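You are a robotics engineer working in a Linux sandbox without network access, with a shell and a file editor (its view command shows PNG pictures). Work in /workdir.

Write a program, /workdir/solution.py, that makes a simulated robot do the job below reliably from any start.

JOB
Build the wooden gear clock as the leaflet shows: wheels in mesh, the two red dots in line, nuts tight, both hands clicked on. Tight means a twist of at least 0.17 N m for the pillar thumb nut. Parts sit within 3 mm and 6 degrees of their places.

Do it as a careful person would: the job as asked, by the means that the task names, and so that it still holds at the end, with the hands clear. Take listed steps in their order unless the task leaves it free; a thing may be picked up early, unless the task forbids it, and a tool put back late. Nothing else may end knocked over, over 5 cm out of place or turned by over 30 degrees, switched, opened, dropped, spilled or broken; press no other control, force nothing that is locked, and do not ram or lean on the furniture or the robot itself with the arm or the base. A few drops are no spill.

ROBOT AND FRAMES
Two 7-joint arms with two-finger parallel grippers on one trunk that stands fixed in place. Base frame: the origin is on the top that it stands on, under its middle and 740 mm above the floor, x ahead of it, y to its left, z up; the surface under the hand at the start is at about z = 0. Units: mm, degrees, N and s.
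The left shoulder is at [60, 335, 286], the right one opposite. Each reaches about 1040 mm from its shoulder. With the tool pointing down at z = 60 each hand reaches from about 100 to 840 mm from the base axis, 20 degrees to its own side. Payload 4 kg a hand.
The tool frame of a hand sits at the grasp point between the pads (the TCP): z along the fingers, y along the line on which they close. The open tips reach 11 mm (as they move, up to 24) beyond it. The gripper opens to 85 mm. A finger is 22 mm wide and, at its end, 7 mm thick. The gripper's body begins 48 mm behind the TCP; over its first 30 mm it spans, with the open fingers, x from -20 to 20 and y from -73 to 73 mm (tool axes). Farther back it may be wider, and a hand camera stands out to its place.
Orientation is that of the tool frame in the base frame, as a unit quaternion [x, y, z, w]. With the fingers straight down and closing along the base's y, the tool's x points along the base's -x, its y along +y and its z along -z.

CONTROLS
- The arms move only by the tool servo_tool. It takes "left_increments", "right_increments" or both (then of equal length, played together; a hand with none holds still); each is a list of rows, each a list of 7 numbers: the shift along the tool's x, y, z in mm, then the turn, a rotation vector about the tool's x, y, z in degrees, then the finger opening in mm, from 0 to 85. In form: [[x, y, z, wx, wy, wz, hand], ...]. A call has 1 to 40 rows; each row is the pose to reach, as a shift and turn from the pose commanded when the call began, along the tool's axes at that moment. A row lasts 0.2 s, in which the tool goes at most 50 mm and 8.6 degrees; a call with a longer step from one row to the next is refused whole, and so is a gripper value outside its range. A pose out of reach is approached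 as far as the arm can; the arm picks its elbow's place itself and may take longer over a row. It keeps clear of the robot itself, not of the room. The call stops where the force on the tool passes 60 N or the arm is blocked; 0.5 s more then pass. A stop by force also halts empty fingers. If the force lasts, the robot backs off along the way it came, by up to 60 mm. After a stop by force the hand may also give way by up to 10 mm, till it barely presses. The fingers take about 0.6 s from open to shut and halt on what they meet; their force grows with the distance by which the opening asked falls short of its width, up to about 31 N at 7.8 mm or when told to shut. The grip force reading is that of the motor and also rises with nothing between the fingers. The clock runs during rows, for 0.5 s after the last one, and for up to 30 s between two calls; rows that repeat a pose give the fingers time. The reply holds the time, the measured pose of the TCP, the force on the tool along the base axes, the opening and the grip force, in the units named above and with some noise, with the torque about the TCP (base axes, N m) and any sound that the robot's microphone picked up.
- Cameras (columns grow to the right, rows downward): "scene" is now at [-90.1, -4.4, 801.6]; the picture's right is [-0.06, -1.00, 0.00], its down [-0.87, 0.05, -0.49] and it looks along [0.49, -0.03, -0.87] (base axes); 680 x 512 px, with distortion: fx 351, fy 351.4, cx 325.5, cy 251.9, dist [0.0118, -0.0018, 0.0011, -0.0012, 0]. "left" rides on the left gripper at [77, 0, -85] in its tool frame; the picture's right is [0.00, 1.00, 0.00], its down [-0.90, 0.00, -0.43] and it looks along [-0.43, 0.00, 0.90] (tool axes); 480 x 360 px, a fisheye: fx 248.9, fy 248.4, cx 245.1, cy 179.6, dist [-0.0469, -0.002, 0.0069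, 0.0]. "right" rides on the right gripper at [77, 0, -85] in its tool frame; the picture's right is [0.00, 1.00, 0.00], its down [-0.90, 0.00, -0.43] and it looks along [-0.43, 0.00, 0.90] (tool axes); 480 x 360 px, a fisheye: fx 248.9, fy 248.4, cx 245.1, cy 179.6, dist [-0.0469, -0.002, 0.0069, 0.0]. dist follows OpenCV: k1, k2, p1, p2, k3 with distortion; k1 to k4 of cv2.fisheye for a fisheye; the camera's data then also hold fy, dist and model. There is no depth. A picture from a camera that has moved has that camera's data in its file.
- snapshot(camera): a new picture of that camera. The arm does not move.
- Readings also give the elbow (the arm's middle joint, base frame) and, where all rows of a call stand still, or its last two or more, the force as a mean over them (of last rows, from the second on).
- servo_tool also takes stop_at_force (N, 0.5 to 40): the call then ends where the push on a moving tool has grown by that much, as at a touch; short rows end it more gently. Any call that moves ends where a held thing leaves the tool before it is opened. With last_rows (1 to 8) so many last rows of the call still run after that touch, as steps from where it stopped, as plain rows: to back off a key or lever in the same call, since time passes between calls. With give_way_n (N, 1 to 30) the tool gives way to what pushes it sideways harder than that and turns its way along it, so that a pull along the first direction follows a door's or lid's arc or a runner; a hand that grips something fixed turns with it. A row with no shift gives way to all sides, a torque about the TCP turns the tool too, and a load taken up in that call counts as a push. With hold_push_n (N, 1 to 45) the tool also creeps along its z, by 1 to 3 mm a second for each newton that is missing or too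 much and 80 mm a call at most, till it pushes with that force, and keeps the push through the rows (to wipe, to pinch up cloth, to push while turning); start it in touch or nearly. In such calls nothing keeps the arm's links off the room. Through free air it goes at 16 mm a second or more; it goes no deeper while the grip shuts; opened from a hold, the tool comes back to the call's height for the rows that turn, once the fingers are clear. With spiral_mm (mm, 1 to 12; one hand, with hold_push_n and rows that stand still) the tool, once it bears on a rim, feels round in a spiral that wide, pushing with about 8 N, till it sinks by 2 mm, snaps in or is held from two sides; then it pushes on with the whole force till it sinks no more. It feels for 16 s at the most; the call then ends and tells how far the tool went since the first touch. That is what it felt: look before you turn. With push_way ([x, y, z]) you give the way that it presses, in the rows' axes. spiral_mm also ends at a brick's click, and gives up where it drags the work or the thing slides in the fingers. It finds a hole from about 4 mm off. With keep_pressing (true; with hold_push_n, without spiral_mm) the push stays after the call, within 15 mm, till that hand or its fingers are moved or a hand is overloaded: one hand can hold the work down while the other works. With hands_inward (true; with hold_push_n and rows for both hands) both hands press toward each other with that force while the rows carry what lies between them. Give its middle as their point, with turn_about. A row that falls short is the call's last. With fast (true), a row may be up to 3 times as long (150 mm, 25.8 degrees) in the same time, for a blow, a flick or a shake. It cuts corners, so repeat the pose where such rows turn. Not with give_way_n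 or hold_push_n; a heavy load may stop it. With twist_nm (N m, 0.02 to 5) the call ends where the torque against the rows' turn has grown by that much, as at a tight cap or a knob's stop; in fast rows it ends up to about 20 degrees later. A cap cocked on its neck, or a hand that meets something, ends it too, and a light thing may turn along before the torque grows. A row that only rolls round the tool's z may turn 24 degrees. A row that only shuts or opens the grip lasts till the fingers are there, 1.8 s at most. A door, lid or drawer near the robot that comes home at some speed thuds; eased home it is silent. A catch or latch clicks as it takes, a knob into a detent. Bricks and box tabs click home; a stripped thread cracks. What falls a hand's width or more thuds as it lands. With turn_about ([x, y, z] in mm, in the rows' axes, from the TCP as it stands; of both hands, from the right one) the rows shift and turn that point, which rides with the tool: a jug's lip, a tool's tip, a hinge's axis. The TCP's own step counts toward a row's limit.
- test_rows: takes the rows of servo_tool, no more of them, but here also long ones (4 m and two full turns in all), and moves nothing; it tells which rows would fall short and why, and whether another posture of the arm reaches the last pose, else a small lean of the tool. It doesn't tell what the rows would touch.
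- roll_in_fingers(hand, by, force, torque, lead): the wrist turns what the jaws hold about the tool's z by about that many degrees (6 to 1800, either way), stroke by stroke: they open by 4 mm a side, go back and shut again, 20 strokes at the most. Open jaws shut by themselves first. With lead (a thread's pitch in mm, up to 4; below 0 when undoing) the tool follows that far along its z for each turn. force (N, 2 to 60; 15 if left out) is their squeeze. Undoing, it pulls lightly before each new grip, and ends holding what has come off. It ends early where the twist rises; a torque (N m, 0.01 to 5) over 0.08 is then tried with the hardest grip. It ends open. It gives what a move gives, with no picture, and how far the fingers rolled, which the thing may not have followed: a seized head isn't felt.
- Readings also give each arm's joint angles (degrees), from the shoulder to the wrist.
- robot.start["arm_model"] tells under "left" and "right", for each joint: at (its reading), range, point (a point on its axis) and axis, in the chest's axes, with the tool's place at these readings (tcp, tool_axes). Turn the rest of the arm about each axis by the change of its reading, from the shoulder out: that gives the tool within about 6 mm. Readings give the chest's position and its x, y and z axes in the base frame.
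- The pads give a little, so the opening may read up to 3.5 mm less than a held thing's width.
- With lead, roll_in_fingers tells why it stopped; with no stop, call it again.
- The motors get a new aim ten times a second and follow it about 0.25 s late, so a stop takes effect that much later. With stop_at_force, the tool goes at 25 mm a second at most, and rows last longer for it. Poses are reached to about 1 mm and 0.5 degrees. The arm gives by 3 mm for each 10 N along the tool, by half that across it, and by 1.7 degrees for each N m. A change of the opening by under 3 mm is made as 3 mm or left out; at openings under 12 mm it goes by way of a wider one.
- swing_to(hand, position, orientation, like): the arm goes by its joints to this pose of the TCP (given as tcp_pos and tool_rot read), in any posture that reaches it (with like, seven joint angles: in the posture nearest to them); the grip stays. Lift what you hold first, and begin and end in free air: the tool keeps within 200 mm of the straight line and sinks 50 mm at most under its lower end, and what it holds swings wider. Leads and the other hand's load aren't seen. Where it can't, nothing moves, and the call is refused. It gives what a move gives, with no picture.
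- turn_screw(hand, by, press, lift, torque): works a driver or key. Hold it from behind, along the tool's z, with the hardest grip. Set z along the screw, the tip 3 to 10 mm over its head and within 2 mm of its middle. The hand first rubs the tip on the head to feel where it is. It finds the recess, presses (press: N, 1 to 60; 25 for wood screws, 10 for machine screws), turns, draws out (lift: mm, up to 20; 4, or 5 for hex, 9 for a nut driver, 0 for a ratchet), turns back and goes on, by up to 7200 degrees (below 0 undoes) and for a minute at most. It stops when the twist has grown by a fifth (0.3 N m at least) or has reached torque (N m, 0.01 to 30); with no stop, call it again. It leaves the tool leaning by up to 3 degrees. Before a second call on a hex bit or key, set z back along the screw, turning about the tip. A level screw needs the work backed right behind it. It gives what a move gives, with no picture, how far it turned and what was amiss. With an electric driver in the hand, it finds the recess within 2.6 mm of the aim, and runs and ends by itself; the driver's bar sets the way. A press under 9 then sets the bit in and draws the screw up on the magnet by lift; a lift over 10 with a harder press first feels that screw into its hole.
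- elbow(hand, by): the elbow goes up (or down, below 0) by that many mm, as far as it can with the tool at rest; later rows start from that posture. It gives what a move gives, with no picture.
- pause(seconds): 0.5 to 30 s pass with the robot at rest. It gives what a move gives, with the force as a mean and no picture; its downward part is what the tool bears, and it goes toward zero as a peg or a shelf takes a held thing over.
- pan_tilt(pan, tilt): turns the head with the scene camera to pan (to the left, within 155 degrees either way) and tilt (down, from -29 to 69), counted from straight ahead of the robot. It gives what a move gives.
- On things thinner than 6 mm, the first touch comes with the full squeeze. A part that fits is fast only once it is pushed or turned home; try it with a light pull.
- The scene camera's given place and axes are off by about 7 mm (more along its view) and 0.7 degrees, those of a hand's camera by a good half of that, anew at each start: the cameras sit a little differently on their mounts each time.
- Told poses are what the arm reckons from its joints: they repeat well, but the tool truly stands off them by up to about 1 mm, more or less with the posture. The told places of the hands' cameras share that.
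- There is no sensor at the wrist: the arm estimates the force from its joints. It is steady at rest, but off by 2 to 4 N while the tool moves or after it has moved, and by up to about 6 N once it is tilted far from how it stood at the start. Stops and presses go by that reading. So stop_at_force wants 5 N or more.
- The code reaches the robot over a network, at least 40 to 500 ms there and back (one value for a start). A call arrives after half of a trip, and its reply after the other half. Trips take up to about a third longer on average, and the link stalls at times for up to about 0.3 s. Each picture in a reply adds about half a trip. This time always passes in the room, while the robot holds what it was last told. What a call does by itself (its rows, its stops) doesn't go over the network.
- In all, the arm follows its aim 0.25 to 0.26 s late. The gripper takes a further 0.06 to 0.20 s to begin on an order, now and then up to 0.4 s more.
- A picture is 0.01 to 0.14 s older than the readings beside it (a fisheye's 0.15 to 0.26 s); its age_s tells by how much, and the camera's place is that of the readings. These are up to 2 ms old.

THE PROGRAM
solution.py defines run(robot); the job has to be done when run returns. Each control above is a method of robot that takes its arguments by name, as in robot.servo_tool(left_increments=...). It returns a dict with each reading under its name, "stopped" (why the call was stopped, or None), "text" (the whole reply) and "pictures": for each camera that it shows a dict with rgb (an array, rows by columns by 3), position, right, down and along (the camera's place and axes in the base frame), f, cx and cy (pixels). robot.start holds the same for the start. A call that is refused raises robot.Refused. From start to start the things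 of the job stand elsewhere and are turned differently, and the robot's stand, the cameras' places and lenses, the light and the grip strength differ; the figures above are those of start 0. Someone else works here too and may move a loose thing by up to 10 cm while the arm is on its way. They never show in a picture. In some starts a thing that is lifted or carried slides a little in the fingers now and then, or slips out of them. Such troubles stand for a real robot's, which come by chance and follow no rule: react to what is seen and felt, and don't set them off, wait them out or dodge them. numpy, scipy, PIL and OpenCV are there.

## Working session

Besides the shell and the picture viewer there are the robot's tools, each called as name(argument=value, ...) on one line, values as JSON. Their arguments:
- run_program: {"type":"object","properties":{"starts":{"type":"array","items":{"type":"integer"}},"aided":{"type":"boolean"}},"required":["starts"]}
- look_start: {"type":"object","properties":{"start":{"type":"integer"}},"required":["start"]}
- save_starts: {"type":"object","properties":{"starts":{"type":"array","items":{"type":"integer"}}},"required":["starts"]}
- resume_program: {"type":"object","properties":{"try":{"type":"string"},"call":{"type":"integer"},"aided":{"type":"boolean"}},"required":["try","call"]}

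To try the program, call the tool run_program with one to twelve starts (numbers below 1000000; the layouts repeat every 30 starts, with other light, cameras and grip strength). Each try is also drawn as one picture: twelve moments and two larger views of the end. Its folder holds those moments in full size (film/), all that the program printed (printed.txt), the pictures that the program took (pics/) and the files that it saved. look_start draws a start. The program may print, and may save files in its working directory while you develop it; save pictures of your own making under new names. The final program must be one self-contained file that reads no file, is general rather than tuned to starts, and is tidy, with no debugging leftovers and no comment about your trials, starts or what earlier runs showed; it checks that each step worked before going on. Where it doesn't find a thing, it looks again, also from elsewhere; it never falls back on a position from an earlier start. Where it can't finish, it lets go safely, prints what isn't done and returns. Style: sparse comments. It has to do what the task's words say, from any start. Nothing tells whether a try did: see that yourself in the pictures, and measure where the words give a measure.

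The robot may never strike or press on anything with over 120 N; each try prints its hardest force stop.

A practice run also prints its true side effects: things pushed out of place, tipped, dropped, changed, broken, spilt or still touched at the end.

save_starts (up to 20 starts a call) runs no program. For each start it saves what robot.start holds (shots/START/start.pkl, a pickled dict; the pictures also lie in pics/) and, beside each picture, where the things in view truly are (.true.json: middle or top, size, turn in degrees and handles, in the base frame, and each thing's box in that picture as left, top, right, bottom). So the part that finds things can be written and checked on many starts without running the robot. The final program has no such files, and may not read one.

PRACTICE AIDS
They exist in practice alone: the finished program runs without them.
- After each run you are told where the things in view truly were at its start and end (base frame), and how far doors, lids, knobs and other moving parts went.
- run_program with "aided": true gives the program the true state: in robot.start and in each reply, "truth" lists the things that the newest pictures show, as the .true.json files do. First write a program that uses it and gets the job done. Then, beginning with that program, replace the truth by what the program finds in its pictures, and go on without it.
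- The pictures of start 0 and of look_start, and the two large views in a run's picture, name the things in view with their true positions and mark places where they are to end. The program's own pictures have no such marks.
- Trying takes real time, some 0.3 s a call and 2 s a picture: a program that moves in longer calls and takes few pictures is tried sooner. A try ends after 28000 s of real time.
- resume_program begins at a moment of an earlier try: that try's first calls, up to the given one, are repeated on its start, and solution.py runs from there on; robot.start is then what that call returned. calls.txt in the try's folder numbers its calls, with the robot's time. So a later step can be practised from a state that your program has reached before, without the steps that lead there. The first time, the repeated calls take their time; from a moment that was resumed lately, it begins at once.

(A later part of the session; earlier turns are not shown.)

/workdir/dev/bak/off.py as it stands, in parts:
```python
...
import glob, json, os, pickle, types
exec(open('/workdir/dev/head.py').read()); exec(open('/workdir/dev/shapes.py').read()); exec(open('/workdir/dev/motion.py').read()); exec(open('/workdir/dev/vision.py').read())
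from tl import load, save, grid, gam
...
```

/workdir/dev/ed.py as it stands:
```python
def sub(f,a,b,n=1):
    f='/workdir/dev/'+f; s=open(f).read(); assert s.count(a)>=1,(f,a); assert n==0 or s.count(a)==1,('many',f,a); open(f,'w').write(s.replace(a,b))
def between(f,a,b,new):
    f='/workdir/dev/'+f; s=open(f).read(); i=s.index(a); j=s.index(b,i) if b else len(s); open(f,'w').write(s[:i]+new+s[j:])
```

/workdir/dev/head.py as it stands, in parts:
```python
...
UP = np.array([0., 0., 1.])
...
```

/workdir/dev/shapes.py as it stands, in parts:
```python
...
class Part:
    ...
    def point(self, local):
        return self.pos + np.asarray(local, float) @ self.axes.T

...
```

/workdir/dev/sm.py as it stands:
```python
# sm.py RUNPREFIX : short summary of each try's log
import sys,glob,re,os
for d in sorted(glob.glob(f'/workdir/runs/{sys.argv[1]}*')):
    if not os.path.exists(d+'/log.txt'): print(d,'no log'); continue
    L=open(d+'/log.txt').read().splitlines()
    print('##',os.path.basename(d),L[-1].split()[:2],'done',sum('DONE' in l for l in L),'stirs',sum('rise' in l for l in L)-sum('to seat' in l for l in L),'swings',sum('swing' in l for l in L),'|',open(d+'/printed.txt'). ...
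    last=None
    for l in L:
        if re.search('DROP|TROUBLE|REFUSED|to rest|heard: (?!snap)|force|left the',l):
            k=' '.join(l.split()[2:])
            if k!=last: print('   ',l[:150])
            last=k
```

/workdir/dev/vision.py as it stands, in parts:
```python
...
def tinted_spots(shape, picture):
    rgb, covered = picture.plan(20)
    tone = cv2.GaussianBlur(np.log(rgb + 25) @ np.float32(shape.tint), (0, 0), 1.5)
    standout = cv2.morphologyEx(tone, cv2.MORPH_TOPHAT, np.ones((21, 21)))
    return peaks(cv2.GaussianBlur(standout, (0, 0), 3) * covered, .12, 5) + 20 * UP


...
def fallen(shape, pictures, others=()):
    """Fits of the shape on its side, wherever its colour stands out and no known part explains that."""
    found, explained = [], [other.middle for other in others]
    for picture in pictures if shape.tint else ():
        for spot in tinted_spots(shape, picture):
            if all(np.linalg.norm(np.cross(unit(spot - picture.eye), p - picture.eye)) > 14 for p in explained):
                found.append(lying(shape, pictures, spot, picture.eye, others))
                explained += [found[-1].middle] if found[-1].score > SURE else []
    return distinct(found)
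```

```bash
cd /workdir/dev; cat > e10.py <<'E'
from ed import *
sub('vision.py','''covered, .12, 5) + 20 * UP''','''covered, .12, 10) + 20 * UP''')
sub('vision.py','''    found, explained = [], [other.middle for other in others]
''','''    found, explained = [], [other.point(other.shape.dot) for other in others if other.shape.dot]
    explained += [other.point([*d.centre, (d.low + d.high) / 2]) for other in others for d in other.shape.drums if d.radius > 4]
''')
E
python3 e10.py; python3 mk.py tries=9 mid=036_start68:692,031_start64:275,031_start91:1076,031_start93:272
```

```text
2003 lines
```

resume_program(try="036_start68", call=692, aided=true)

```text
start 68: the program ran to its end; ended at 1351 s after 162 calls; force stops 0; side effects: none; picture: runs/038_start68/film.png
truly, at the start (base frame, mm): walnut back plate middle [238.0, -51.0, 35.0], turned -98.0 degrees; brass arbor pin middle [215.0, 130.0, 32.0], turned -91.0 degrees; cannon pinion middle [340.0, 138.0, 44.0], turned -91.0 degrees; minute wheel middle [230.0, 250.0, 30.0], turned -91.0 degrees; hour wheel middle [352.0, 248.0, 38.0], turned -91.0 degrees; chapter ring middle [353.0, -325.0, 23.0], turned -90.0 degrees; ring pillar middle [198.0, -225.0, 27.0], turned -90.0 degrees; ring pillar middle [225.0, -283.0, 24.0], turned -178.0 degrees; ring pillar middle [174.0, -391.0, 24.0], turned -94.0 degrees; pillar thumb nut middle [208.0, -406.0, 18.0], turned 179.0 degrees; pillar thumb nut middle [198.0, -345.0, 21.0], turned -90.0 degrees; pillar thumb nut middle [242.0, -457.0, 6.0], turned -22.0 degrees; short black pointer middle [338.0, -299.0, 23.0], turned -90.0 degrees; long black pointer middle [354.0, -351.0, 23.0], turned -90.0 degrees; gear clock leaflet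 middle [577.0, -64.0, 133.0], turned -91.0 degrees; chapter ring board middle [313.0, -325.0, 12.0], turned -90.0 degrees
truly, at the end (base frame, mm): walnut back plate middle [238.0, -51.0, 35.0], turned -98.0 degrees; brass arbor pin middle [202.0, -3.0, 41.0], turned -91.0 degrees; cannon pinion middle [238.0, -51.0, 59.0], turned -84.0 degrees; minute wheel middle [202.0, -3.0, 43.0], turned -112.0 degrees; hour wheel middle [238.0, -51.0, 60.0], turned -107.0 degrees; chapter ring middle [353.0, -325.0, 23.0], turned -90.0 degrees; ring pillar middle [274.0, 34.0, 43.0], turned -171.0 degrees; ring pillar middle [294.0, -124.0, 43.0], turned -162.0 degrees; ring pillar middle [146.0, -62.0, 43.0], turned 156.0 degrees; pillar thumb nut middle [208.0, -406.0, 18.0], turned 179.0 degrees; pillar thumb nut middle [198.0, -345.0, 21.0], turned -90.0 degrees; pillar thumb nut middle [242.0, -457.0, 6.0], turned -22.0 degrees; short black pointer middle [338.0, -299.0, 23.0], turned -90.0 degrees; long black pointer middle [354.0, -351.0, 23.0], turned -90.0 degrees; chapter ring board middle [313.0, -325.0, 12.0], turned -90.0 degrees; green cloth middle [182.0, 579.0, 17.0], its own corners [[141.0, 694.0, 1.0], [170.0, 602.0, 1.0], [298.0, 483.0, 1.0], [117.0, 542.0, 1.0]], 25% lying open
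Stopped. dev stop.
Not fitted: chapter ring, thumb nut, thumb nut, thumb nut, short hand, long hand.
```

resume_program(try="031_start93", call=272, aided=true)

```text
start 93: the program ran to its end; ended at 419 s after 16 calls; force stops 0; side effects: none; picture: runs/039_start93/film.png
truly, at the start (base frame, mm): walnut back plate middle [303.0, -15.0, 35.0], turned -89.0 degrees; brass arbor pin middle [362.0, 169.0, 30.0], turned -173.0 degrees; cannon pinion middle [402.0, 168.0, 44.0], turned -90.0 degrees; minute wheel middle [291.0, 279.0, 30.0], turned -90.0 degrees; hour wheel middle [413.0, 278.0, 38.0], turned -90.0 degrees; chapter ring middle [403.0, -275.0, 23.0], turned -90.0 degrees; ring pillar middle [248.0, -175.0, 27.0], turned -90.0 degrees; ring pillar middle [229.0, -253.0, 24.0], turned 38.0 degrees; ring pillar middle [233.0, -335.0, 25.0], turned 1.0 degrees; pillar thumb nut middle [248.0, -215.0, 21.0], turned -90.0 degrees; pillar thumb nut middle [272.0, -298.0, 18.0], turned -14.0 degrees; pillar thumb nut middle [240.0, -429.0, 6.0], turned -166.0 degrees; short black pointer middle [388.0, -249.0, 23.0], turned -90.0 degrees; long black pointer middle [404.0, -301.0, 23.0], turned -90.0 degrees; chapter ring board middle [363.0, -275.0, 12.0], turned -90.0 degrees; gear clock leaflet middle [623.0, -27.0, 133.0], turned -90.0 degrees
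truly, at the end (base frame, mm): walnut back plate middle [303.0, -15.0, 35.0], turned -89.0 degrees; brass arbor pin middle [260.0, 27.0, 41.0], turned -173.0 degrees; cannon pinion middle [303.0, -15.0, 59.0], turned -90.0 degrees; minute wheel middle [260.0, 26.0, 43.0], turned -96.0 degrees; hour wheel middle [303.0, -15.0, 60.0], turned -88.0 degrees; chapter ring middle [403.0, -275.0, 23.0], turned -90.0 degrees; ring pillar middle [371.0, -78.0, 43.0], turned -92.0 degrees; ring pillar middle [229.0, -253.0, 24.0], turned 38.0 degrees; ring pillar middle [233.0, -335.0, 25.0], turned 1.0 degrees; pillar thumb nut middle [248.0, -215.0, 21.0], turned -90.0 degrees; pillar thumb nut middle [272.0, -298.0, 18.0], turned -14.0 degrees; pillar thumb nut middle [240.0, -429.0, 6.0], turned -166.0 degrees; short black pointer middle [388.0, -249.0, 23.0], turned -90.0 degrees; long black pointer middle [404.0, -301.0, 23.0], turned -90.0 degrees; green cloth middle [232.0, 629.0, 17.0], its own corners [[191.0, 744.0, 1.0], [220.0, 652.0, 1.0], [348.0, 533.0, 1.0], [167.0, 592.0, 1.0]], 25% lying open; chapter ring board middle [363.0, -275.0, 12.0], turned -90.0 degrees
Stopped. dev stop.
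Not fitted: ring pillar, ring pillar, chapter ring, thumb nut, thumb nut, thumb nut, short hand, long hand.
```

```bash
cd /workdir/runs; for d in $(ls -d 0*| tail -2); do echo $d; grep -v '~\| plate \|offset\|in hand\|near\|rise\|hover' $d/log.txt | cut -c1-150 | head -40; done
```

```text
038_start68
0 0s seed 1
692 0s == step 6 ring pillar real 909
696 1068s seated? [-0.05 -0.08 12.6] 0.00 -0.00 0.05 ERR[-4.70 89.4 47.7] T90
700 1074s seated? [-0.04 0.08 12.4] 0.00 -0.00 0.04 ERR[-4.90 89.6 47.5] T90
704 1081s seated? [-0.05 -0.02 12.0] 0.00 -0.00 0.07 ERR[-4.60 89.7 47.2] T90
714 1096s inspected right ring pillar [161.3 -157.9 7.24] 92.2 11.0 0.70 [0.03 0.08 0.70 0.22 0.19 0.15 0.09 0.09] ERR[-0.30 -0.30 -1.20] T90
722 1117s inspected right ring pillar [161.5 -157.8 8.80] 91.4 31.3 0.72 [0.21 0.72] ERR[-0.10 -0.00 0.50] T90
722 1117s    oops the right hand cannot get at it
724 1122s TROUBLE ring pillar the right hand cannot get at it
728 1125s seated? [0.14 0.06 11.9] 0.00 -0.00 0.11 ERR[-4.50 89.3 47.0] T90
732 1131s seated? [0.01 0.07 12.0] 0.00 0.00 0.07 ERR[-4.70 88.9 47.1] T90
736 1139s seated? [0.03 -0.01 12.3] 0.00 -0.00 0.08 ERR[-4.70 88.9 47.5] T90
736 1139s    swing right [107.5 19.6 46.8 130.3 -23.8 38.2 7.00] [157.5 -49.7 122.7]
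746 1163s inspected left ring pillar [161.7 -157.0 8.51] 89.5 150.7 0.71 [0.22 0.71] ERR[0.20 0.80 0.60] T90
746 1163s    oops the left hand cannot get at it
748 1168s TROUBLE ring pillar the left hand cannot get at it
752 1171s seated? [0.19 -0.01 12.7] 0.00 -0.00 0.11 ERR[-4.50 89.7 47.9] T90
756 1177s seated? [0.02 0.13 12.0] 0.00 0.00 0.04 ERR[-4.80 89.7 47.2] T90
760 1185s seated? [0.01 0.05 8.48] 0.00 0.00 0.07 ERR[-4.70 89.7 43.7] T90
770 1202s inspected right ring pillar [161.1 -157.4 8.87] 90.9 -98.9 0.70 [0.28 0.70] ERR[-0.40 0.40 0.70] T90
770 1202s    ways [[180 -5] [150 -5] [210 -3] [270 -3]]
773 1208s drag left 180 180.0 [150.6 -151.6 37.0]
776 1220s dragged [1.90 -0.56 3.44] [4.40 -1.00 5.80] None
788 1241s inspected right ring pillar [140.1 -158.6 8.04] 90.6 47.1 0.70 [0.20 0.70] ERR[-0.40 0.20 -0.10] T90
793 1241s grip right 71.0 [114.0 -144.1 27.6] -209.1 -35.0 0.00 17.2 to rest T0
799 1257s closed 16.8 [0.34 0.60 0.22] [-1.80 -1.20 3.00] J [141 50 44 137 -14 28 -118]
810 1276s set down [0.23 0.18 -0.03] [3.70 0.30 2.00] True -254.3 55.6
820 1288s inspected right ring pillar [317.8 -40.3 30.5] 0.00 7.48 0.76 [0.76] ERR[-0.20 0.70 -0.50] T180
821 1288s grip right 0.33 [317.8 -40.3 61.5] -262.5 0.00 0.00 17.2 to seat
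830 1302s closed 17.6 [-0.22 -0.14 -0.31] [1.00 -1.50 0.90] J [88 46 62 118 -55 51 -77]
850 1333s seated? [0.14 0.05 0.29] 0.00 -0.00 0.43 ERR[0.30 -0.30 0.40] T180
850 1333s DONE ring pillar
850 1333s == step 7 chapter ring real 1195
852 1336s    swing right [129.6 26.0 79.8 134.3 -36.0 46.8 -91.9] [152.4 -78.9 134.2]
039_start93
0 0s seed 1
272 0s == step 4 ring pillar real 337
276 399s seated? [0.15 0.04 -2.33] 0.00 -0.00 0.36 ERR[-0.40 -0.60 -2.50] T0
280 404s seated? [-0.02 0.20 -1.00] 0.00 -0.00 0.34 ERR[-0.70 -0.30 -1.20] T0
284 412s seated? [-0.02 0.12 -1.52] 0.00 -0.00 0.36 ERR[-0.80 -0.60 -1.70] T0
284 412s DONE ring pillar
284 412s == step 5 ring pillar real 353
```

```bash
cd /workdir/dev; mkdir -p v040; cp head.py shapes.py vision.py motion.py grips.py task.py dbg.py v040/; python3 mk.py tries=10
```

```text
2003 lines
```

run_program(starts=[121,122,124,126,127,129,132,134,136,139,141,142])

```text
start 121: the simulator could not run this start; take another

start 122: the program ran to its end; ended at 1648 s after 811 calls; force stops 0; side effects: none; picture: runs/040_start122/film.png
truly, at the start (base frame, mm): walnut back plate middle [272.0, 102.0, 35.0], turned -86.0 degrees; brass arbor pin middle [307.0, 302.0, 30.0], turned -171.0 degrees; cannon pinion middle [349.0, 306.0, 44.0], turned -83.0 degrees; minute wheel middle [225.0, 401.0, 30.0], turned -83.0 degrees; hour wheel middle [346.0, 416.0, 38.0], turned -83.0 degrees; chapter ring middle [339.0, -165.0, 23.0], turned -87.0 degrees; ring pillar middle [179.0, -74.0, 27.0], turned -87.0 degrees; ring pillar middle [183.0, -154.0, 27.0], turned -87.0 degrees; ring pillar middle [188.0, -234.0, 27.0], turned -87.0 degrees; pillar thumb nut middle [181.0, -114.0, 21.0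], turned -87.0 degrees; pillar thumb nut middle [186.0, -194.0, 21.0], turned -87.0 degrees; pillar thumb nut middle [227.0, -345.0, 6.0], turned -80.0 degrees; short black pointer middle [323.0, -140.0, 23.0], turned -87.0 degrees; long black pointer middle [342.0, -191.0, 23.0], turned -87.0 degrees; gear clock leaflet middle [567.0, 94.0, 133.0], turned -90.0 degrees; chapter ring board middle [299.0, -168.0, 12.0], turned -87.0 degrees
truly, at the end (base frame, mm): walnut back plate middle [272.0, 103.0, 35.0], turned -88.0 degrees; brass arbor pin middle [229.0, 144.0, 41.0], turned -172.0 degrees; cannon pinion middle [272.0, 103.0, 59.0], turned -85.0 degrees; minute wheel middle [229.0, 144.0, 43.0], turned -132.0 degrees; hour wheel middle [273.0, 104.0, 60.0], turned -89.0 degrees; chapter ring middle [272.0, 103.0, 58.0], turned -88.0 degrees; ring pillar middle [294.0, 193.0, 43.0], turned -89.0 degrees; pillar thumb nut middle [294.0, 193.0, 66.0], turned -99.0 degrees; pillar thumb nut middle [184.0, 76.0, 66.0], turned -85.0 degrees; pillar thumb nut middle [340.0, 39.0, 66.0], turned -45.0 degrees; short black pointer middle [283.0, 118.0, 74.0], turned -34.0 degrees; long black pointer middle [290.0, 75.0, 82.0], turned -148.0 degrees; wheel rack middle [292.0, 364.0, 13.0], turned -83.0 degrees
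The clock is built.

start 124: the simulator could not run this start; take another

start 126: the program ran to its end; ended at 1523 s after 818 calls; force stops 0; side effects: none; picture: runs/040_start126/film.png
truly, at the start (base frame, mm): walnut back plate middle [331.0, -64.0, 35.0], turned -90.0 degrees; brass arbor pin middle [275.0, 144.0, 30.0], turned 173.0 degrees; cannon pinion middle [404.0, 130.0, 44.0], turned -87.0 degrees; minute wheel middle [286.0, 233.0, 30.0], turned -87.0 degrees; hour wheel middle [408.0, 240.0, 38.0], turned -87.0 degrees; chapter ring middle [403.0, -325.0, 23.0], turned -90.0 degrees; ring pillar middle [248.0, -225.0, 27.0], turned -90.0 degrees; ring pillar middle [248.0, -305.0, 27.0], turned -90.0 degrees; ring pillar middle [248.0, -385.0, 27.0], turned -90.0 degrees; pillar thumb nut middle [248.0, -265.0, 21.0], turned -90.0 degrees; pillar thumb nut middle [248.0, -345.0, 21.0], turned -90.0 degrees; pillar thumb nut middle [286.0, -476.0, 6.0], turned 178.0 degrees; short black pointer middle [388.0, -299.0, 23.0], turned -90.0 degrees; long black pointer middle [404.0, -351.0, 23.0], turned -90.0 degrees; gear clock leaflet middle [618.0, -60.0, 133.0], turned -90.0 degrees; chapter ring board middle [363.0, -325.0, 12.0], turned -90.0 degrees
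truly, at the end (base frame, mm): walnut back plate middle [315.0, -60.0, 35.0], turned -107.0 degrees; brass arbor pin middle [287.0, -7.0, 41.0], turned 156.0 degrees; cannon pinion middle [316.0, -60.0, 59.0], turned -103.0 degrees; minute wheel middle [287.0, -7.0, 43.0], turned -104.0 degrees; hour wheel middle [315.0, -60.0, 60.0], turned -108.0 degrees; chapter ring middle [316.0, -60.0, 58.0], turned -107.0 degrees; ring pillar middle [358.0, -142.0, 43.0], turned -107.0 degrees; ring pillar middle [224.0, -56.0, 43.0], turned -55.0 degrees; pillar thumb nut middle [365.0, 18.0, 66.0], turned -93.0 degrees; pillar thumb nut middle [358.0, -142.0, 66.0], turned -71.0 degrees; pillar thumb nut middle [223.0, -56.0, 66.0], turned 162.0 degrees; short black pointer middle [329.0, -49.0, 74.0], turned -52.0 degrees; long black pointer middle [323.0, -92.0, 82.0], turned -167.0 degrees; green cloth middle [232.0, 579.0, 17.0], its own corners [[191.0, 694.0, 1.0], [220.0, 602.0, 1.0], [348.0, 483.0, 1.0], [167.0, 542.0, 1.0]], 25% lying open; chapter ring board middle [363.0, -325.0, 12.0], turned -90.0 degrees; wheel rack middle [351.0, 192.0, 13.0], turned -87.0 degrees
The clock is built.

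start 127: the program ran to its end; ended at 1685 s after 816 calls; force stops 0; side effects: none; picture: runs/040_start127/film.png
truly, at the start (base frame, mm): walnut back plate middle [323.0, -16.0, 35.0], turned -89.0 degrees; brass arbor pin middle [223.0, 183.0, 30.0], turned 110.0 degrees; cannon pinion middle [393.0, 180.0, 44.0], turned -90.0 degrees; minute wheel middle [281.0, 290.0, 30.0], turned -90.0 degrees; hour wheel middle [403.0, 290.0, 38.0], turned -90.0 degrees; chapter ring middle [403.0, -275.0, 23.0], turned -90.0 degrees; ring pillar middle [248.0, -175.0, 27.0], turned -90.0 degrees; ring pillar middle [248.0, -255.0, 27.0], turned -90.0 degrees; ring pillar middle [273.0, -339.0, 24.0], turned -66.0 degrees; pillar thumb nut middle [248.0, -215.0, 21.0], turned -90.0 degrees; pillar thumb nut middle [248.0, -295.0, 21.0], turned -90.0 degrees; pillar thumb nut middle [199.0, -369.0, 6.0], turned -171.0 degrees; short black pointer middle [388.0, -249.0, 23.0], turned -90.0 degrees; long black pointer middle [404.0, -301.0, 23.0], turned -90.0 degrees; gear clock leaflet middle [618.0, -10.0, 133.0], turned -90.0 degrees; chapter ring board middle [363.0, -275.0, 12.0], turned -90.0 degrees
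truly, at the end (base frame, mm): walnut back plate middle [326.0, -17.0, 35.0], turned -93.0 degrees; brass arbor pin middle [287.0, 28.0, 41.0], turned 105.0 degrees; cannon pinion middle [327.0, -16.0, 59.0], turned -92.0 degrees; minute wheel middle [286.0, 28.0, 43.0], turned -113.0 degrees; hour wheel middle [326.0, -16.0, 60.0], turned -89.0 degrees; chapter ring middle [326.0, -16.0, 58.0], turned -93.0 degrees; ring pillar middle [236.0, -35.0, 43.0], turned -94.0 degrees; ring pillar middle [388.0, -85.0, 43.0], turned -94.0 degrees; ring pillar middle [355.0, 71.0, 43.0], turned -71.0 degrees; pillar thumb nut middle [388.0, -86.0, 66.0], turned -103.0 degrees; pillar thumb nut middle [236.0, -35.0, 66.0], turned -112.0 degrees; pillar thumb nut middle [355.0, 71.0, 66.0], turned 179.0 degrees; short black pointer middle [337.0, -2.0, 74.0], turned -37.0 degrees; long black pointer middle [340.0, -47.0, 82.0], turned -156.0 degrees; green cloth middle [232.0, 629.0, 17.0], its own corners [[191.0, 744.0, 1.0], [220.0, 652.0, 1.0], [348.0, 533.0, 1.0], [167.0, 592.0, 1.0]], 25% lying open; chapter ring board middle [363.0, -275.0, 12.0], turned -90.0 degrees
The clock is built.

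start 129: the program ran to its end; ended at 1457 s after 836 calls; force stops 0; side effects: none; picture: runs/040_start129/film.png
truly, at the start (base frame, mm): walnut back plate middle [291.0, 81.0, 35.0], turned -85.0 degrees; brass arbor pin middle [249.0, 300.0, 30.0], turned -98.0 degrees; cannon pinion middle [408.0, 302.0, 44.0], turned -77.0 degrees; minute wheel middle [274.0, 385.0, 30.0], turned -77.0 degrees; hour wheel middle [393.0, 411.0, 38.0], turned -77.0 degrees; chapter ring middle [403.0, -175.0, 23.0], turned -90.0 degrees; ring pillar middle [248.0, -75.0, 27.0], turned -90.0 degrees; ring pillar middle [248.0, -155.0, 27.0], turned -90.0 degrees; ring pillar middle [248.0, -235.0, 27.0], turned -90.0 degrees; pillar thumb nut middle [229.0, -112.0, 18.0], turned 36.0 degrees; pillar thumb nut middle [248.0, -195.0, 21.0], turned -90.0 degrees; pillar thumb nut middle [192.0, -265.0, 6.0], turned 118.0 degrees; short black pointer middle [388.0, -149.0, 23.0], turned -90.0 degrees; long black pointer middle [404.0, -201.0, 23.0], turned -90.0 degrees; chapter ring board middle [363.0, -175.0, 12.0], turned -90.0 degrees; gear clock leaflet middle [620.0, 107.0, 133.0], turned -90.0 degrees
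truly, at the end (base frame, mm): walnut back plate middle [287.0, 87.0, 35.0], turned -94.0 degrees; brass arbor pin middle [247.0, 132.0, 41.0], turned -105.0 degrees; cannon pinion middle [287.0, 87.0, 59.0], turned -101.0 degrees; minute wheel middle [247.0, 132.0, 43.0], turned -75.0 degrees; hour wheel middle [287.0, 87.0, 60.0], turned -87.0 degrees; chapter ring middle [288.0, 87.0, 58.0], turned -94.0 degrees; ring pillar middle [317.0, 175.0, 43.0], turned -100.0 degrees; ring pillar middle [196.0, 68.0, 43.0], turned -98.0 degrees; ring pillar middle [348.0, 18.0, 43.0], turned -106.0 degrees; pillar thumb nut middle [196.0, 69.0, 66.0], turned 17.0 degrees; pillar thumb nut middle [316.0, 175.0, 66.0], turned -105.0 degrees; pillar thumb nut middle [348.0, 18.0, 66.0], turned 93.0 degrees; short black pointer middle [298.0, 101.0, 74.0], turned -38.0 degrees; long black pointer middle [301.0, 57.0, 82.0], turned -154.0 degrees; wheel rack middle [345.0, 354.0, 13.0], turned -77.0 degrees; green cloth middle [232.0, 729.0, 17.0], its own corners [[191.0, 844.0, 1.0], [220.0, 752.0, 1.0], [348.0, 633.0, 1.0], [168.0, 692.0, 1.0]], 25% lying open
The clock is built.

start 132: the program ran to its end; ended at 1310 s after 684 calls; force stops 0; side effects: none; picture: runs/040_start132/film.png
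truly, at the start (base frame, mm): walnut back plate middle [277.0, -45.0, 35.0], turned -97.0 degrees; brass arbor pin middle [294.0, 128.0, 30.0], turned -19.0 degrees; cannon pinion middle [343.0, 150.0, 44.0], turned -89.0 degrees; minute wheel middle [229.0, 259.0, 30.0], turned -89.0 degrees; hour wheel middle [351.0, 260.0, 38.0], turned -89.0 degrees; chapter ring middle [353.0, -325.0, 23.0], turned -90.0 degrees; ring pillar middle [198.0, -225.0, 27.0], turned -90.0 degrees; ring pillar middle [178.0, -303.0, 24.0], turned 175.0 degrees; ring pillar middle [195.0, -402.0, 24.0], turned 127.0 degrees; pillar thumb nut middle [218.0, -306.0, 18.0], turned 119.0 degrees; pillar thumb nut middle [198.0, -345.0, 21.0], turned -90.0 degrees; pillar thumb nut middle [199.0, -497.0, 6.0], turned 21.0 degrees; short black pointer middle [338.0, -299.0, 23.0], turned -90.0 degrees; long black pointer middle [354.0, -351.0, 23.0], turned -90.0 degrees; gear clock leaflet middle [580.0, -124.0, 133.0], turned -90.0 degrees; chapter ring board middle [313.0, -325.0, 12.0], turned -90.0 degrees
truly, at the end (base frame, mm): walnut back plate middle [262.0, -37.0, 35.0], turned -110.0 degrees; brass arbor pin middle [236.0, 17.0, 41.0], turned -31.0 degrees; cannon pinion middle [262.0, -37.0, 59.0], turned -100.0 degrees; minute wheel middle [237.0, 17.0, 43.0], turned -120.0 degrees; hour wheel middle [263.0, -37.0, 60.0], turned -96.0 degrees; chapter ring middle [262.0, -37.0, 58.0], turned -110.0 degrees; ring pillar middle [300.0, -121.0, 43.0], turned -103.0 degrees; ring pillar middle [170.0, -28.0, 43.0], turned 167.0 degrees; ring pillar middle [316.0, 39.0, 43.0], turned 114.0 degrees; pillar thumb nut middle [315.0, 39.0, 66.0], turned 96.0 degrees; pillar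 thumb nut middle [300.0, -121.0, 66.0], turned -118.0 degrees; pillar thumb nut middle [355.0, -45.0, 66.0], turned 20.0 degrees; short black pointer middle [338.0, -299.0, 23.0], turned -90.0 degrees; long black pointer middle [354.0, -351.0, 23.0], turned -90.0 degrees; chapter ring board middle [313.0, -325.0, 12.0], turned -90.0 degrees; green cloth middle [182.0, 579.0, 17.0], its own corners [[141.0, 694.0, 1.0], [170.0, 602.0, 1.0], [298.0, 483.0, 1.0], [117.0, 542.0, 1.0]], 25% lying open
Stopped. row 17 steps farther than a row can; nothing moved.
Not fitted: thumb nut, short hand, long hand.

start 134: the program ran to its end; ended at 2270 s after 1129 calls; force stops 0; side effects: none; picture: runs/040_start134/film.png
truly, at the start (base frame, mm): walnut back plate middle [274.0, -46.0, 35.0], turned -85.0 degrees; brass arbor pin middle [173.0, 134.0, 30.0], turned 118.0 degrees; cannon pinion middle [344.0, 146.0, 44.0], turned -91.0 degrees; minute wheel middle [233.0, 258.0, 30.0], turned -91.0 degrees; hour wheel middle [355.0, 256.0, 38.0], turned -91.0 degrees; chapter ring middle [353.0, -325.0, 23.0], turned -90.0 degrees; ring pillar middle [198.0, -225.0, 27.0], turned -90.0 degrees; ring pillar middle [198.0, -305.0, 27.0], turned -90.0 degrees; ring pillar middle [198.0, -385.0, 27.0], turned -90.0 degrees; pillar thumb nut middle [198.0, -265.0, 21.0], turned -90.0 degrees; pillar thumb nut middle [198.0, -345.0, 21.0], turned -90.0 degrees; pillar thumb nut middle [212.0, -436.0, 18.0], turned -9.0 degrees; short black pointer middle [338.0, -299.0, 23.0], turned -90.0 degrees; long black pointer middle [354.0, -351.0, 23.0], turned -90.0 degrees; gear clock leaflet middle [575.0, -68.0, 133.0], turned -89.0 degrees; chapter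 ring board middle [313.0, -325.0, 12.0], turned -90.0 degrees
truly, at the end (base frame, mm): walnut back plate middle [329.0, 76.0, 35.0], turned -91.0 degrees; brass arbor pin middle [287.0, 118.0, 41.0], turned 116.0 degrees; cannon pinion middle [329.0, 76.0, 59.0], turned -98.0 degrees; minute wheel middle [287.0, 118.0, 43.0], turned -154.0 degrees; hour wheel middle [329.0, 75.0, 60.0], turned -98.0 degrees; chapter ring middle [329.0, 76.0, 58.0], turned -91.0 degrees; ring pillar middle [394.0, 9.0, 43.0], turned -115.0 degrees; ring pillar middle [239.0, 53.0, 43.0], turned -108.0 degrees; ring pillar middle [355.0, 164.0, 43.0], turned -125.0 degrees; pillar thumb nut middle [393.0, 9.0, 66.0], turned 68.0 degrees; pillar thumb nut middle [239.0, 53.0, 66.0], turned 54.0 degrees; pillar thumb nut middle [354.0, 165.0, 66.0], turned -29.0 degrees; short black pointer middle [339.0, 89.0, 74.0], turned -37.0 degrees; long black pointer middle [345.0, 47.0, 82.0], turned -151.0 degrees; chapter ring board middle [313.0, -325.0, 12.0], turned -90.0 degrees; green cloth middle [182.0, 579.0, 17.0], its own corners [[141.0, 694.0, 1.0], [170.0, 602.0, 1.0], [298.0, 483.0, 1.0], [117.0, 542.0, 1.0]], 25% lying open
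The clock is built.

start 136: the program ran to its end; ended at 1518 s after 822 calls; force stops 0; side effects: none; picture: runs/040_start136/film.png
truly, at the start (base frame, mm): walnut back plate middle [259.0, -63.0, 35.0], turned -88.0 degrees; brass arbor pin middle [283.0, 133.0, 30.0], turned -108.0 degrees; cannon pinion middle [342.0, 132.0, 44.0], turned -101.0 degrees; minute wheel middle [254.0, 262.0, 30.0], turned -101.0 degrees; hour wheel middle [374.0, 238.0, 38.0], turned -101.0 degrees; chapter ring middle [353.0, -325.0, 23.0], turned -90.0 degrees; ring pillar middle [198.0, -225.0, 27.0], turned -90.0 degrees; ring pillar middle [198.0, -305.0, 27.0], turned -90.0 degrees; ring pillar middle [221.0, -385.0, 24.0], turned 48.0 degrees; pillar thumb nut middle [198.0, -265.0, 21.0], turned -90.0 degrees; pillar thumb nut middle [198.0, -345.0, 21.0], turned -90.0 degrees; pillar thumb nut middle [263.0, -472.0, 6.0], turned 166.0 degrees; short black pointer middle [338.0, -299.0, 23.0], turned -90.0 degrees; long black pointer middle [354.0, -351.0, 23.0], turned -90.0 degrees; gear clock leaflet middle [570.0, -56.0, 133.0], turned -90.0 degrees; chapter ring board middle [313.0, -325.0, 12.0], turned -90.0 degrees
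truly, at the end (base frame, mm): walnut back plate middle [260.0, -63.0, 35.0], turned -89.0 degrees; brass arbor pin middle [217.0, -21.0, 41.0], turned -109.0 degrees; cannon pinion middle [260.0, -62.0, 59.0], turned -87.0 degrees; minute wheel middle [217.0, -20.0, 43.0], turned -98.0 degrees; hour wheel middle [260.0, -62.0, 60.0], turned -99.0 degrees; chapter ring middle [260.0, -62.0, 58.0], turned -89.0 degrees; ring pillar middle [283.0, 27.0, 43.0], turned -79.0 degrees; ring pillar middle [171.0, -88.0, 43.0], turned -91.0 degrees; ring pillar middle [326.0, -127.0, 43.0], turned 47.0 degrees; pillar thumb nut middle [283.0, 27.0, 66.0], turned -98.0 degrees; pillar thumb nut middle [326.0, -127.0, 66.0], turned -107.0 degrees; pillar thumb nut middle [171.0, -88.0, 66.0], turned 101.0 degrees; short black pointer middle [270.0, -48.0, 74.0], turned -34.0 degrees; long black pointer middle [275.0, -92.0, 82.0], turned -153.0 degrees; chapter ring board middle [313.0, -325.0, 12.0], turned -90.0 degrees; green cloth middle [182.0, 579.0, 17.0], its own corners [[141.0, 694.0, 1.0], [170.0, 602.0, 1.0], [298.0, 483.0, 1.0], [117.0, 542.0, 1.0]], 25% lying open
The clock is built.

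start 139: the program ran to its end; ended at 1583 s after 875 calls; force stops 0; side effects: none; picture: runs/040_start139/film.png
truly, at the start (base frame, mm): walnut back plate middle [262.0, -60.0, 35.0], turned -92.0 degrees; brass arbor pin middle [177.0, 150.0, 30.0], turned 69.0 degrees; cannon pinion middle [350.0, 148.0, 44.0], turned -87.0 degrees; minute wheel middle [233.0, 252.0, 30.0], turned -87.0 degrees; hour wheel middle [354.0, 258.0, 38.0], turned -87.0 degrees; chapter ring middle [353.0, -325.0, 23.0], turned -90.0 degrees; ring pillar middle [198.0, -225.0, 27.0], turned -90.0 degrees; ring pillar middle [198.0, -305.0, 27.0], turned -90.0 degrees; ring pillar middle [198.0, -403.0, 24.0], turned -33.0 degrees; pillar thumb nut middle [198.0, -265.0, 21.0], turned -90.0 degrees; pillar thumb nut middle [182.0, -362.0, 18.0], turned 56.0 degrees; pillar thumb nut middle [251.0, -499.0, 6.0], turned -110.0 degrees; short black pointer middle [338.0, -299.0, 23.0], turned -90.0 degrees; long black pointer middle [354.0, -351.0, 23.0], turned -90.0 degrees; gear clock leaflet middle [574.0, -32.0, 133.0], turned -89.0 degrees; chapter ring board middle [313.0, -325.0, 12.0], turned -90.0 degrees
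truly, at the end (base frame, mm): walnut back plate middle [261.0, -62.0, 35.0], turned -94.0 degrees; brass arbor pin middle [221.0, -17.0, 41.0], turned 67.0 degrees; cannon pinion middle [261.0, -62.0, 59.0], turned -73.0 degrees; minute wheel middle [221.0, -18.0, 43.0], turned -107.0 degrees; hour wheel middle [261.0, -62.0, 60.0], turned -91.0 degrees; chapter ring middle [261.0, -63.0, 58.0], turned -94.0 degrees; ring pillar middle [322.0, -132.0, 43.0], turned -99.0 degrees; pillar thumb nut middle [322.0, -132.0, 66.0], turned -73.0 degrees; pillar thumb nut middle [170.0, -80.0, 66.0], turned 76.0 degrees; pillar thumb nut middle [291.0, 25.0, 66.0], turned -117.0 degrees; short black pointer middle [272.0, -49.0, 74.0], turned -39.0 degrees; long black pointer middle [275.0, -93.0, 82.0], turned -156.0 degrees; chapter ring board middle [313.0, -325.0, 12.0], turned -90.0 degrees; green cloth middle [182.0, 579.0, 17.0], its own corners [[141.0, 694.0, 1.0], [170.0, 602.0, 1.0], [298.0, 483.0, 1.0], [117.0, 542.0, 1.0]], 25% lying open; wheel rack middle [297.0, 210.0, 13.0], turned -87.0 degrees
The clock is built.

start 141: the program ran to its end; ended at 1645 s after 819 calls; force stops 0; side effects: none; picture: runs/040_start141/film.png
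truly, at the start (base frame, mm): walnut back plate middle [310.0, -8.0, 35.0], turned -86.0 degrees; brass arbor pin middle [262.0, 174.0, 30.0], turned -147.0 degrees; cannon pinion middle [415.0, 191.0, 44.0], turned -87.0 degrees; minute wheel middle [298.0, 295.0, 30.0], turned -87.0 degrees; hour wheel middle [420.0, 301.0, 38.0], turned -87.0 degrees; chapter ring middle [403.0, -275.0, 23.0], turned -90.0 degrees; ring pillar middle [248.0, -175.0, 27.0], turned -90.0 degrees; ring pillar middle [248.0, -255.0, 27.0], turned -90.0 degrees; ring pillar middle [229.0, -358.0, 24.0], turned 106.0 degrees; pillar thumb nut middle [248.0, -215.0, 21.0], turned -90.0 degrees; pillar thumb nut middle [248.0, -295.0, 21.0], turned -90.0 degrees; pillar thumb nut middle [252.0, -411.0, 6.0], turned 164.0 degrees; short black pointer middle [388.0, -249.0, 23.0], turned -90.0 degrees; long black pointer middle [404.0, -301.0, 23.0], turned -90.0 degrees; chapter ring board middle [363.0, -275.0, 12.0], turned -90.0 degrees; gear clock leaflet middle [633.0, -94.0, 133.0], turned -89.0 degrees
truly, at the end (base frame, mm): walnut back plate middle [301.0, -7.0, 35.0], turned -102.0 degrees; brass arbor pin middle [269.0, 43.0, 41.0], turned -163.0 degrees; cannon pinion middle [302.0, -7.0, 59.0], turned -95.0 degrees; minute wheel middle [268.0, 43.0, 43.0], turned -112.0 degrees; hour wheel middle [302.0, -7.0, 60.0], turned -100.0 degrees; chapter ring middle [302.0, -7.0, 58.0], turned -103.0 degrees; ring pillar middle [344.0, 75.0, 43.0], turned -106.0 degrees; ring pillar middle [351.0, -85.0, 43.0], turned -106.0 degrees; pillar thumb nut middle [351.0, -85.0, 66.0], turned -106.0 degrees; pillar thumb nut middle [344.0, 75.0, 66.0], turned -79.0 degrees;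 pillar thumb nut middle [209.0, -11.0, 66.0], turned 151.0 degrees; short black pointer middle [314.0, 5.0, 74.0], turned -47.0 degrees; long black pointer middle [312.0, -39.0, 82.0], turned -161.0 degrees; green cloth middle [232.0, 629.0, 17.0], its own corners [[191.0, 744.0, 1.0], [220.0, 652.0, 1.0], [348.0, 533.0, 1.0], [167.0, 592.0, 1.0]], 25% lying open; chapter ring board middle [363.0, -275.0, 12.0], turned -90.0 degrees; wheel rack middle [362.0, 253.0, 13.0], turned -87.0 degrees
The clock is built.

start 142: the program ran to its end; ended at 1573 s after 891 calls; force stops 0; side effects: none; picture: runs/040_start142/film.png
truly, at the start (base frame, mm): walnut back plate middle [333.0, -10.0, 35.0], turned -90.0 degrees; brass arbor pin middle [323.0, 160.0, 30.0], turned -140.0 degrees; cannon pinion middle [387.0, 173.0, 44.0], turned -96.0 degrees; minute wheel middle [287.0, 294.0, 30.0], turned -96.0 degrees; hour wheel middle [408.0, 282.0, 38.0], turned -96.0 degrees; chapter ring middle [403.0, -275.0, 23.0], turned -90.0 degrees; ring pillar middle [248.0, -175.0, 27.0], turned -90.0 degrees; ring pillar middle [248.0, -255.0, 27.0], turned -90.0 degrees; ring pillar middle [219.0, -353.0, 24.0], turned 68.0 degrees; pillar thumb nut middle [248.0, -215.0, 21.0], turned -90.0 degrees; pillar thumb nut middle [248.0, -295.0, 21.0], turned -90.0 degrees; pillar thumb nut middle [267.0, -411.0, 6.0], turned 104.0 degrees; short black pointer middle [388.0, -249.0, 23.0], turned -90.0 degrees; long black pointer middle [404.0, -301.0, 23.0], turned -90.0 degrees; gear clock leaflet middle [628.0, -28.0, 133.0], turned -88.0 degrees; chapter ring board middle [363.0, -275.0, 12.0], turned -90.0 degrees
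truly, at the end (base frame, mm): walnut back plate middle [336.0, -13.0, 35.0], turned -99.0 degrees; brass arbor pin middle [301.0, 35.0, 41.0], turned -150.0 degrees; cannon pinion middle [336.0, -13.0, 59.0], turned -102.0 degrees; minute wheel middle [301.0, 35.0, 43.0], turned -106.0 degrees; hour wheel middle [337.0, -13.0, 60.0], turned -107.0 degrees; chapter ring middle [336.0, -13.0, 58.0], turned -100.0 degrees; ring pillar middle [374.0, 71.0, 43.0], turned -87.0 degrees; ring pillar middle [390.0, -89.0, 43.0], turned -99.0 degrees; pillar thumb nut middle [390.0, -88.0, 66.0], turned -89.0 degrees; pillar thumb nut middle [244.0, -22.0, 66.0], turned -107.0 degrees; pillar thumb nut middle [374.0, 71.0, 66.0], turned 87.0 degrees; short black pointer middle [349.0, 0.0, 74.0], turned -46.0 degrees; long black pointer middle [349.0, -44.0, 82.0], turned -158.0 degrees; green cloth middle [232.0, 629.0, 17.0], its own corners [[191.0, 744.0, 1.0], [220.0, 652.0, 1.0], [348.0, 533.0, 1.0], [167.0, 592.0, 1.0]], 25% lying open; chapter ring board middle [363.0, -275.0, 12.0], turned -90.0 degrees; wheel rack middle [344.0, 243.0, 13.0], turned -96.0 degrees
The clock is built.
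```

```bash
cd /workdir/dev; python3 sm.py 040 2>&1 | cut -c1-200 | head -80
```

```text
## 040_start121 ['78', '106s'] done 0 stirs 0 swings 3 | 
## 040_start122 ['808', '1641s'] done 13 stirs 17 swings 3 | The clock is built.
## 040_start124 ['78', '112s'] done 0 stirs 0 swings 2 | 
## 040_start126 ['815', '1518s'] done 13 stirs 21 swings 2 | The clock is built.
## 040_start127 ['813', '1679s'] done 13 stirs 18 swings 3 | The clock is built.
    292 468s TROUBLE ring pillar it has not gone home
## 040_start129 ['833', '1451s'] done 13 stirs 21 swings 2 | The clock is built.
## 040_start132 ['680', '1303s'] done 10 stirs 15 swings 3 | Stopped. row 17 steps farther than a row can; nothing moved. Not fitted: thumb nut, short hand, long hand.
    181 286s    ! servo_tool stopped in row 5 (left hand): the held thing left the tool; the commanded pose is now the measured one
    183 289s TROUBLE minute wheel it slipped out of the fingers
    672 1289s REFUSED servo_tool row 17 steps farther than a row can; nothing moved
## 040_start134 ['1126', '2264s'] done 13 stirs 33 swings 4 | The clock is built.
    431 654s    ! servo_tool heard: thud | stopped in row 9 (right hand): the held thing left the tool; the commanded pose is now the measured one
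    433 656s TROUBLE thumb nut it slipped out of the fingers
    505 811s TROUBLE thumb nut it does not go onto its seat
    796 1570s TROUBLE thumb nut it has not gone home
    819 1616s grip left 180.1 [244.5 42.8 89.1] 111.6 24.0 -0.00 21.2 to rest T90
    850 1665s grip left 89.3 [418.2 102.1 88.9] 276.9 -30.0 0.00 21.2 to rest T0
    1060 2164s TROUBLE long hand it does not go onto its seat
## 040_start136 ['819', '1513s'] done 13 stirs 16 swings 3 | The clock is built.
    745 1418s    ! servo_tool heard: thud | stopped in row 7 (right hand): the held thing left the tool; the commanded pose is now the measured one
    747 1420s TROUBLE long hand it slipped out of the fingers
## 040_start139 ['872', '1578s'] done 13 stirs 19 swings 2 | The clock is built.
    539 830s    ! servo_tool stopped in row 4 (left hand): the held thing left the tool; the commanded pose is now the measured one
    541 832s TROUBLE thumb nut it slipped out of the fingers
    674 1155s grip right 117.8 [178.3 -376.2 39.7] -84.8 -40.0 0.00 21.2 to rest T0
## 040_start141 ['816', '1640s'] done 13 stirs 14 swings 3 | The clock is built.
## 040_start142 ['887', '1567s'] done 13 stirs 25 swings 3 | The clock is built.
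    823 1488s TROUBLE long hand it does not go onto its seat
```

```bash
cd /workdir/runs; for s in 121 124; do d=040_start$s; ls -la --time-style=full-iso $d | cut -c30-120; tail -5 $d/log.txt | cut -c1-200; tail -3 $d/calls.txt; cat $d/printed.txt | tail -5; done; ls -la --time-style=full-iso 040_start122 040_start126 | cut -c30-120; grep "== step 0" 040*/log.txt; free -m
```

```text
96 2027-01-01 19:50:25.148022500 +0000 .
96 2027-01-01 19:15:45.739934794 +0000 ..
96 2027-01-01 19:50:25.237991705 +0000 .link
37 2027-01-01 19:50:25.236133133 +0000 log.txt
96 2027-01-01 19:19:38.911768870 +0000 pics
 0 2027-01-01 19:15:31.952288191 +0000 printed.txt
36 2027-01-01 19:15:31.544291489 +0000 solution.py
28 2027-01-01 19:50:25.150842082 +0000 states.txt
78 106s    stock short hand [370.9 -247.6 21.7] 3.49 0.53 
78 106s    stock cannon pinion [393.4 194.9 28.1] 0.58 0.40 
78 106s    spare long hand [248.3 -215.0 29.6] 2.79 0.27 
78 106s == step 0 cannon pinion real 2091
78 106s    swing right [7.20 60.1 -66.1 78.4 36.0 83.6 114.1] [392.1 -7.80 138.2]

96 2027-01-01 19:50:16.196022122 +0000 .
96 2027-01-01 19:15:45.739934794 +0000 ..
96 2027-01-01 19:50:16.444504525 +0000 .link
98 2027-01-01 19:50:16.440022132 +0000 log.txt
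96 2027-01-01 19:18:34.295949844 +0000 pics
 0 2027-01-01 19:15:31.260826647 +0000 printed.txt
36 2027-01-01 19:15:30.786504657 +0000 solution.py
45 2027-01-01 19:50:16.198842159 +0000 states.txt
78 112s    stock short hand [306.3 -296.5 19.0] 4.88 0.54 
78 112s    stock arbor pin [268.3 115.9 20.1] 100.4 0.53 
78 112s    stock cannon pinion [344.2 141.0 43.4] 0.29 0.38 
78 112s == step 0 cannon pinion real 2083
78 112s    swing right [8.10 50.0 -56.0 90.5 25.8 73.7 121.0] [341.1 -33.1 136.9]


4096 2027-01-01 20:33:18.060131021 +0000 .
4096 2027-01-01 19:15:45.739934794 +0000 ..
7459 1970-01-01 00:00:00.000000000 +0000 calls.txt
0799 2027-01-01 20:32:12.364128250 +0000 cases.pkl
4096 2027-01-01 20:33:17.864131013 +0000 film
3191 1970-01-01 00:00:00.000000000 +0000 film.png
8668 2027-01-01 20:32:37.356504916 +0000 log.txt
6384 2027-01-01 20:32:16.834411817 +0000 pics
  20 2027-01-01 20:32:42.208129509 +0000 printed.txt
4111 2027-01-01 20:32:12.378107960 +0000 shown.pkl
9736 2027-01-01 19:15:19.015219768 +0000 solution.py
9412 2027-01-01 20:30:29.612123916 +0000 states.txt



4096 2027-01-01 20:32:28.024128910 +0000 .
4096 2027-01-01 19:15:45.739934794 +0000 ..
7604 1970-01-01 00:00:00.000000000 +0000 calls.txt
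9301 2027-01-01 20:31:27.376126352 +0000 cases.pkl
4096 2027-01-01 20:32:27.564128891 +0000 film
3512 1970-01-01 00:00:00.000000000 +0000 film.png
8954 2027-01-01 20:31:45.824127130 +0000 log.txt
6384 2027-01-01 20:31:31.462770025 +0000 pics
  20 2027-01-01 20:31:49.104127269 +0000 printed.txt
3543 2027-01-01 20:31:27.389957072 +0000 shown.pkl
9736 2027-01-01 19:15:17.659883739 +0000 solution.py
9515 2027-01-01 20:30:14.264123269 +0000 states.txt
040_start121/log.txt:78 106s == step 0 cannon pinion real 2091
040_start122/log.txt:78 118s == step 0 cannon pinion real 1908
040_start124/log.txt:78 112s == step 0 cannon pinion real 2083
040_start126/log.txt:78 112s == step 0 cannon pinion real 1906
040_start127/log.txt:78 126s == step 0 cannon pinion real 1945
040_start129/log.txt:78 93s == step 0 cannon pinion real 1906
040_start132/log.txt:78 129s == step 0 cannon pinion real 1956
040_start134/log.txt:79 131s == step 0 cannon pinion real 1936
040_start136/log.txt:79 118s == step 0 cannon pinion real 1969
040_start139/log.txt:79 114s == step 0 cannon pinion real 1964
040_start141/log.txt:78 124s == step 0 cannon pinion real 1953
040_start142/log.txt:78 108s == step 0 cannon pinion real 1978
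               total        used        free      shared  buff/cache   available
Mem:            3984         267        3781          13         118        3716
Swap:              0           0           0tail: cannot open '040_start121/calls.txt' for reading: No such file or directory
tail: cannot open '040_start124/calls.txt' for reading: No such file or directory
```

```bash
cd /workdir/runs; awk '$1>=640' 040_start132/log.txt | cut -c1-170 | tail -32; echo; grep ' plate ' 040_start134/log.txt | awk '{gsub(/[\[\]]/,""); if ($4*$4+$5*$5>16 || $8<0.45) print}' | cut -c1-150 | head -20; grep 'plate?' 040_start134/log.txt | cut -c1-200
```

```text
641 1252s    wrench -105.0 20.9 -12.0 -0.20 
648 1261s    plate [0.25 0.20 0.00] 0.21 0.72 
648 1261s seated? [-0.27 0.36 -4.48] 0.00 0.00 0.62 
648 1261s DONE thumb nut
648 1261s == step 10 thumb nut real 4036
656 1272s inspected right thumb nut [199.5 -496.4 0.40] 0.00 0.00 0.82 [0.82] 
657 1272s grip right 23.7 [199.6 -496.2 28.3] -112.5 -16.0 0.00 21.2 to seat
664 1281s hover [-0.10 -0.38 0.70] 0.79 
666 1285s closed 22.0 [0.30 -0.24 -0.43] [1.60 0.40 1.10] J [-80 35 -18 139 -6 18 138]
668 1286s    offset 0.50 0.66 0.66 0.65
668 1286s in hand [-7.76 0.00 26.4] [0.00 0.02 -0.00] [0.00 0.00 -0.84] 0.61 
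672 1289s REFUSED servo_tool row 17 steps farther than a row can; nothing moved
677 1295s    plate [-0.74 -0.67 0.00] 0.60 0.78 
680 1303s set down [0.27 0.06 0.96] [1.30 1.60 1.70] True -112.5 -16.2

482 730s    plate 2.67 -3.14 0.00 0.13 0.03 
25 38s plate? [[[273.6 -45.8 0.35] 5.31 0.75] [[286.6 199.7 -4.72] -7.68 0.11]]
63 97s plate? [[[273.5 -45.2 0.18] 5.52 0.74] [[360.5 -322.5 -2.60] 130.6 0.25]]
482 730s plate? [[[278.8 79.2 12.6] -122.1 0.25] [[239.8 113.2 0.39] -116.9 0.17]]
495 767s plate? [[[324.7 67.4 -0.58] 26.3 0.77] [[350.0 75.2 -1.25] -28.6 0.15]]
```

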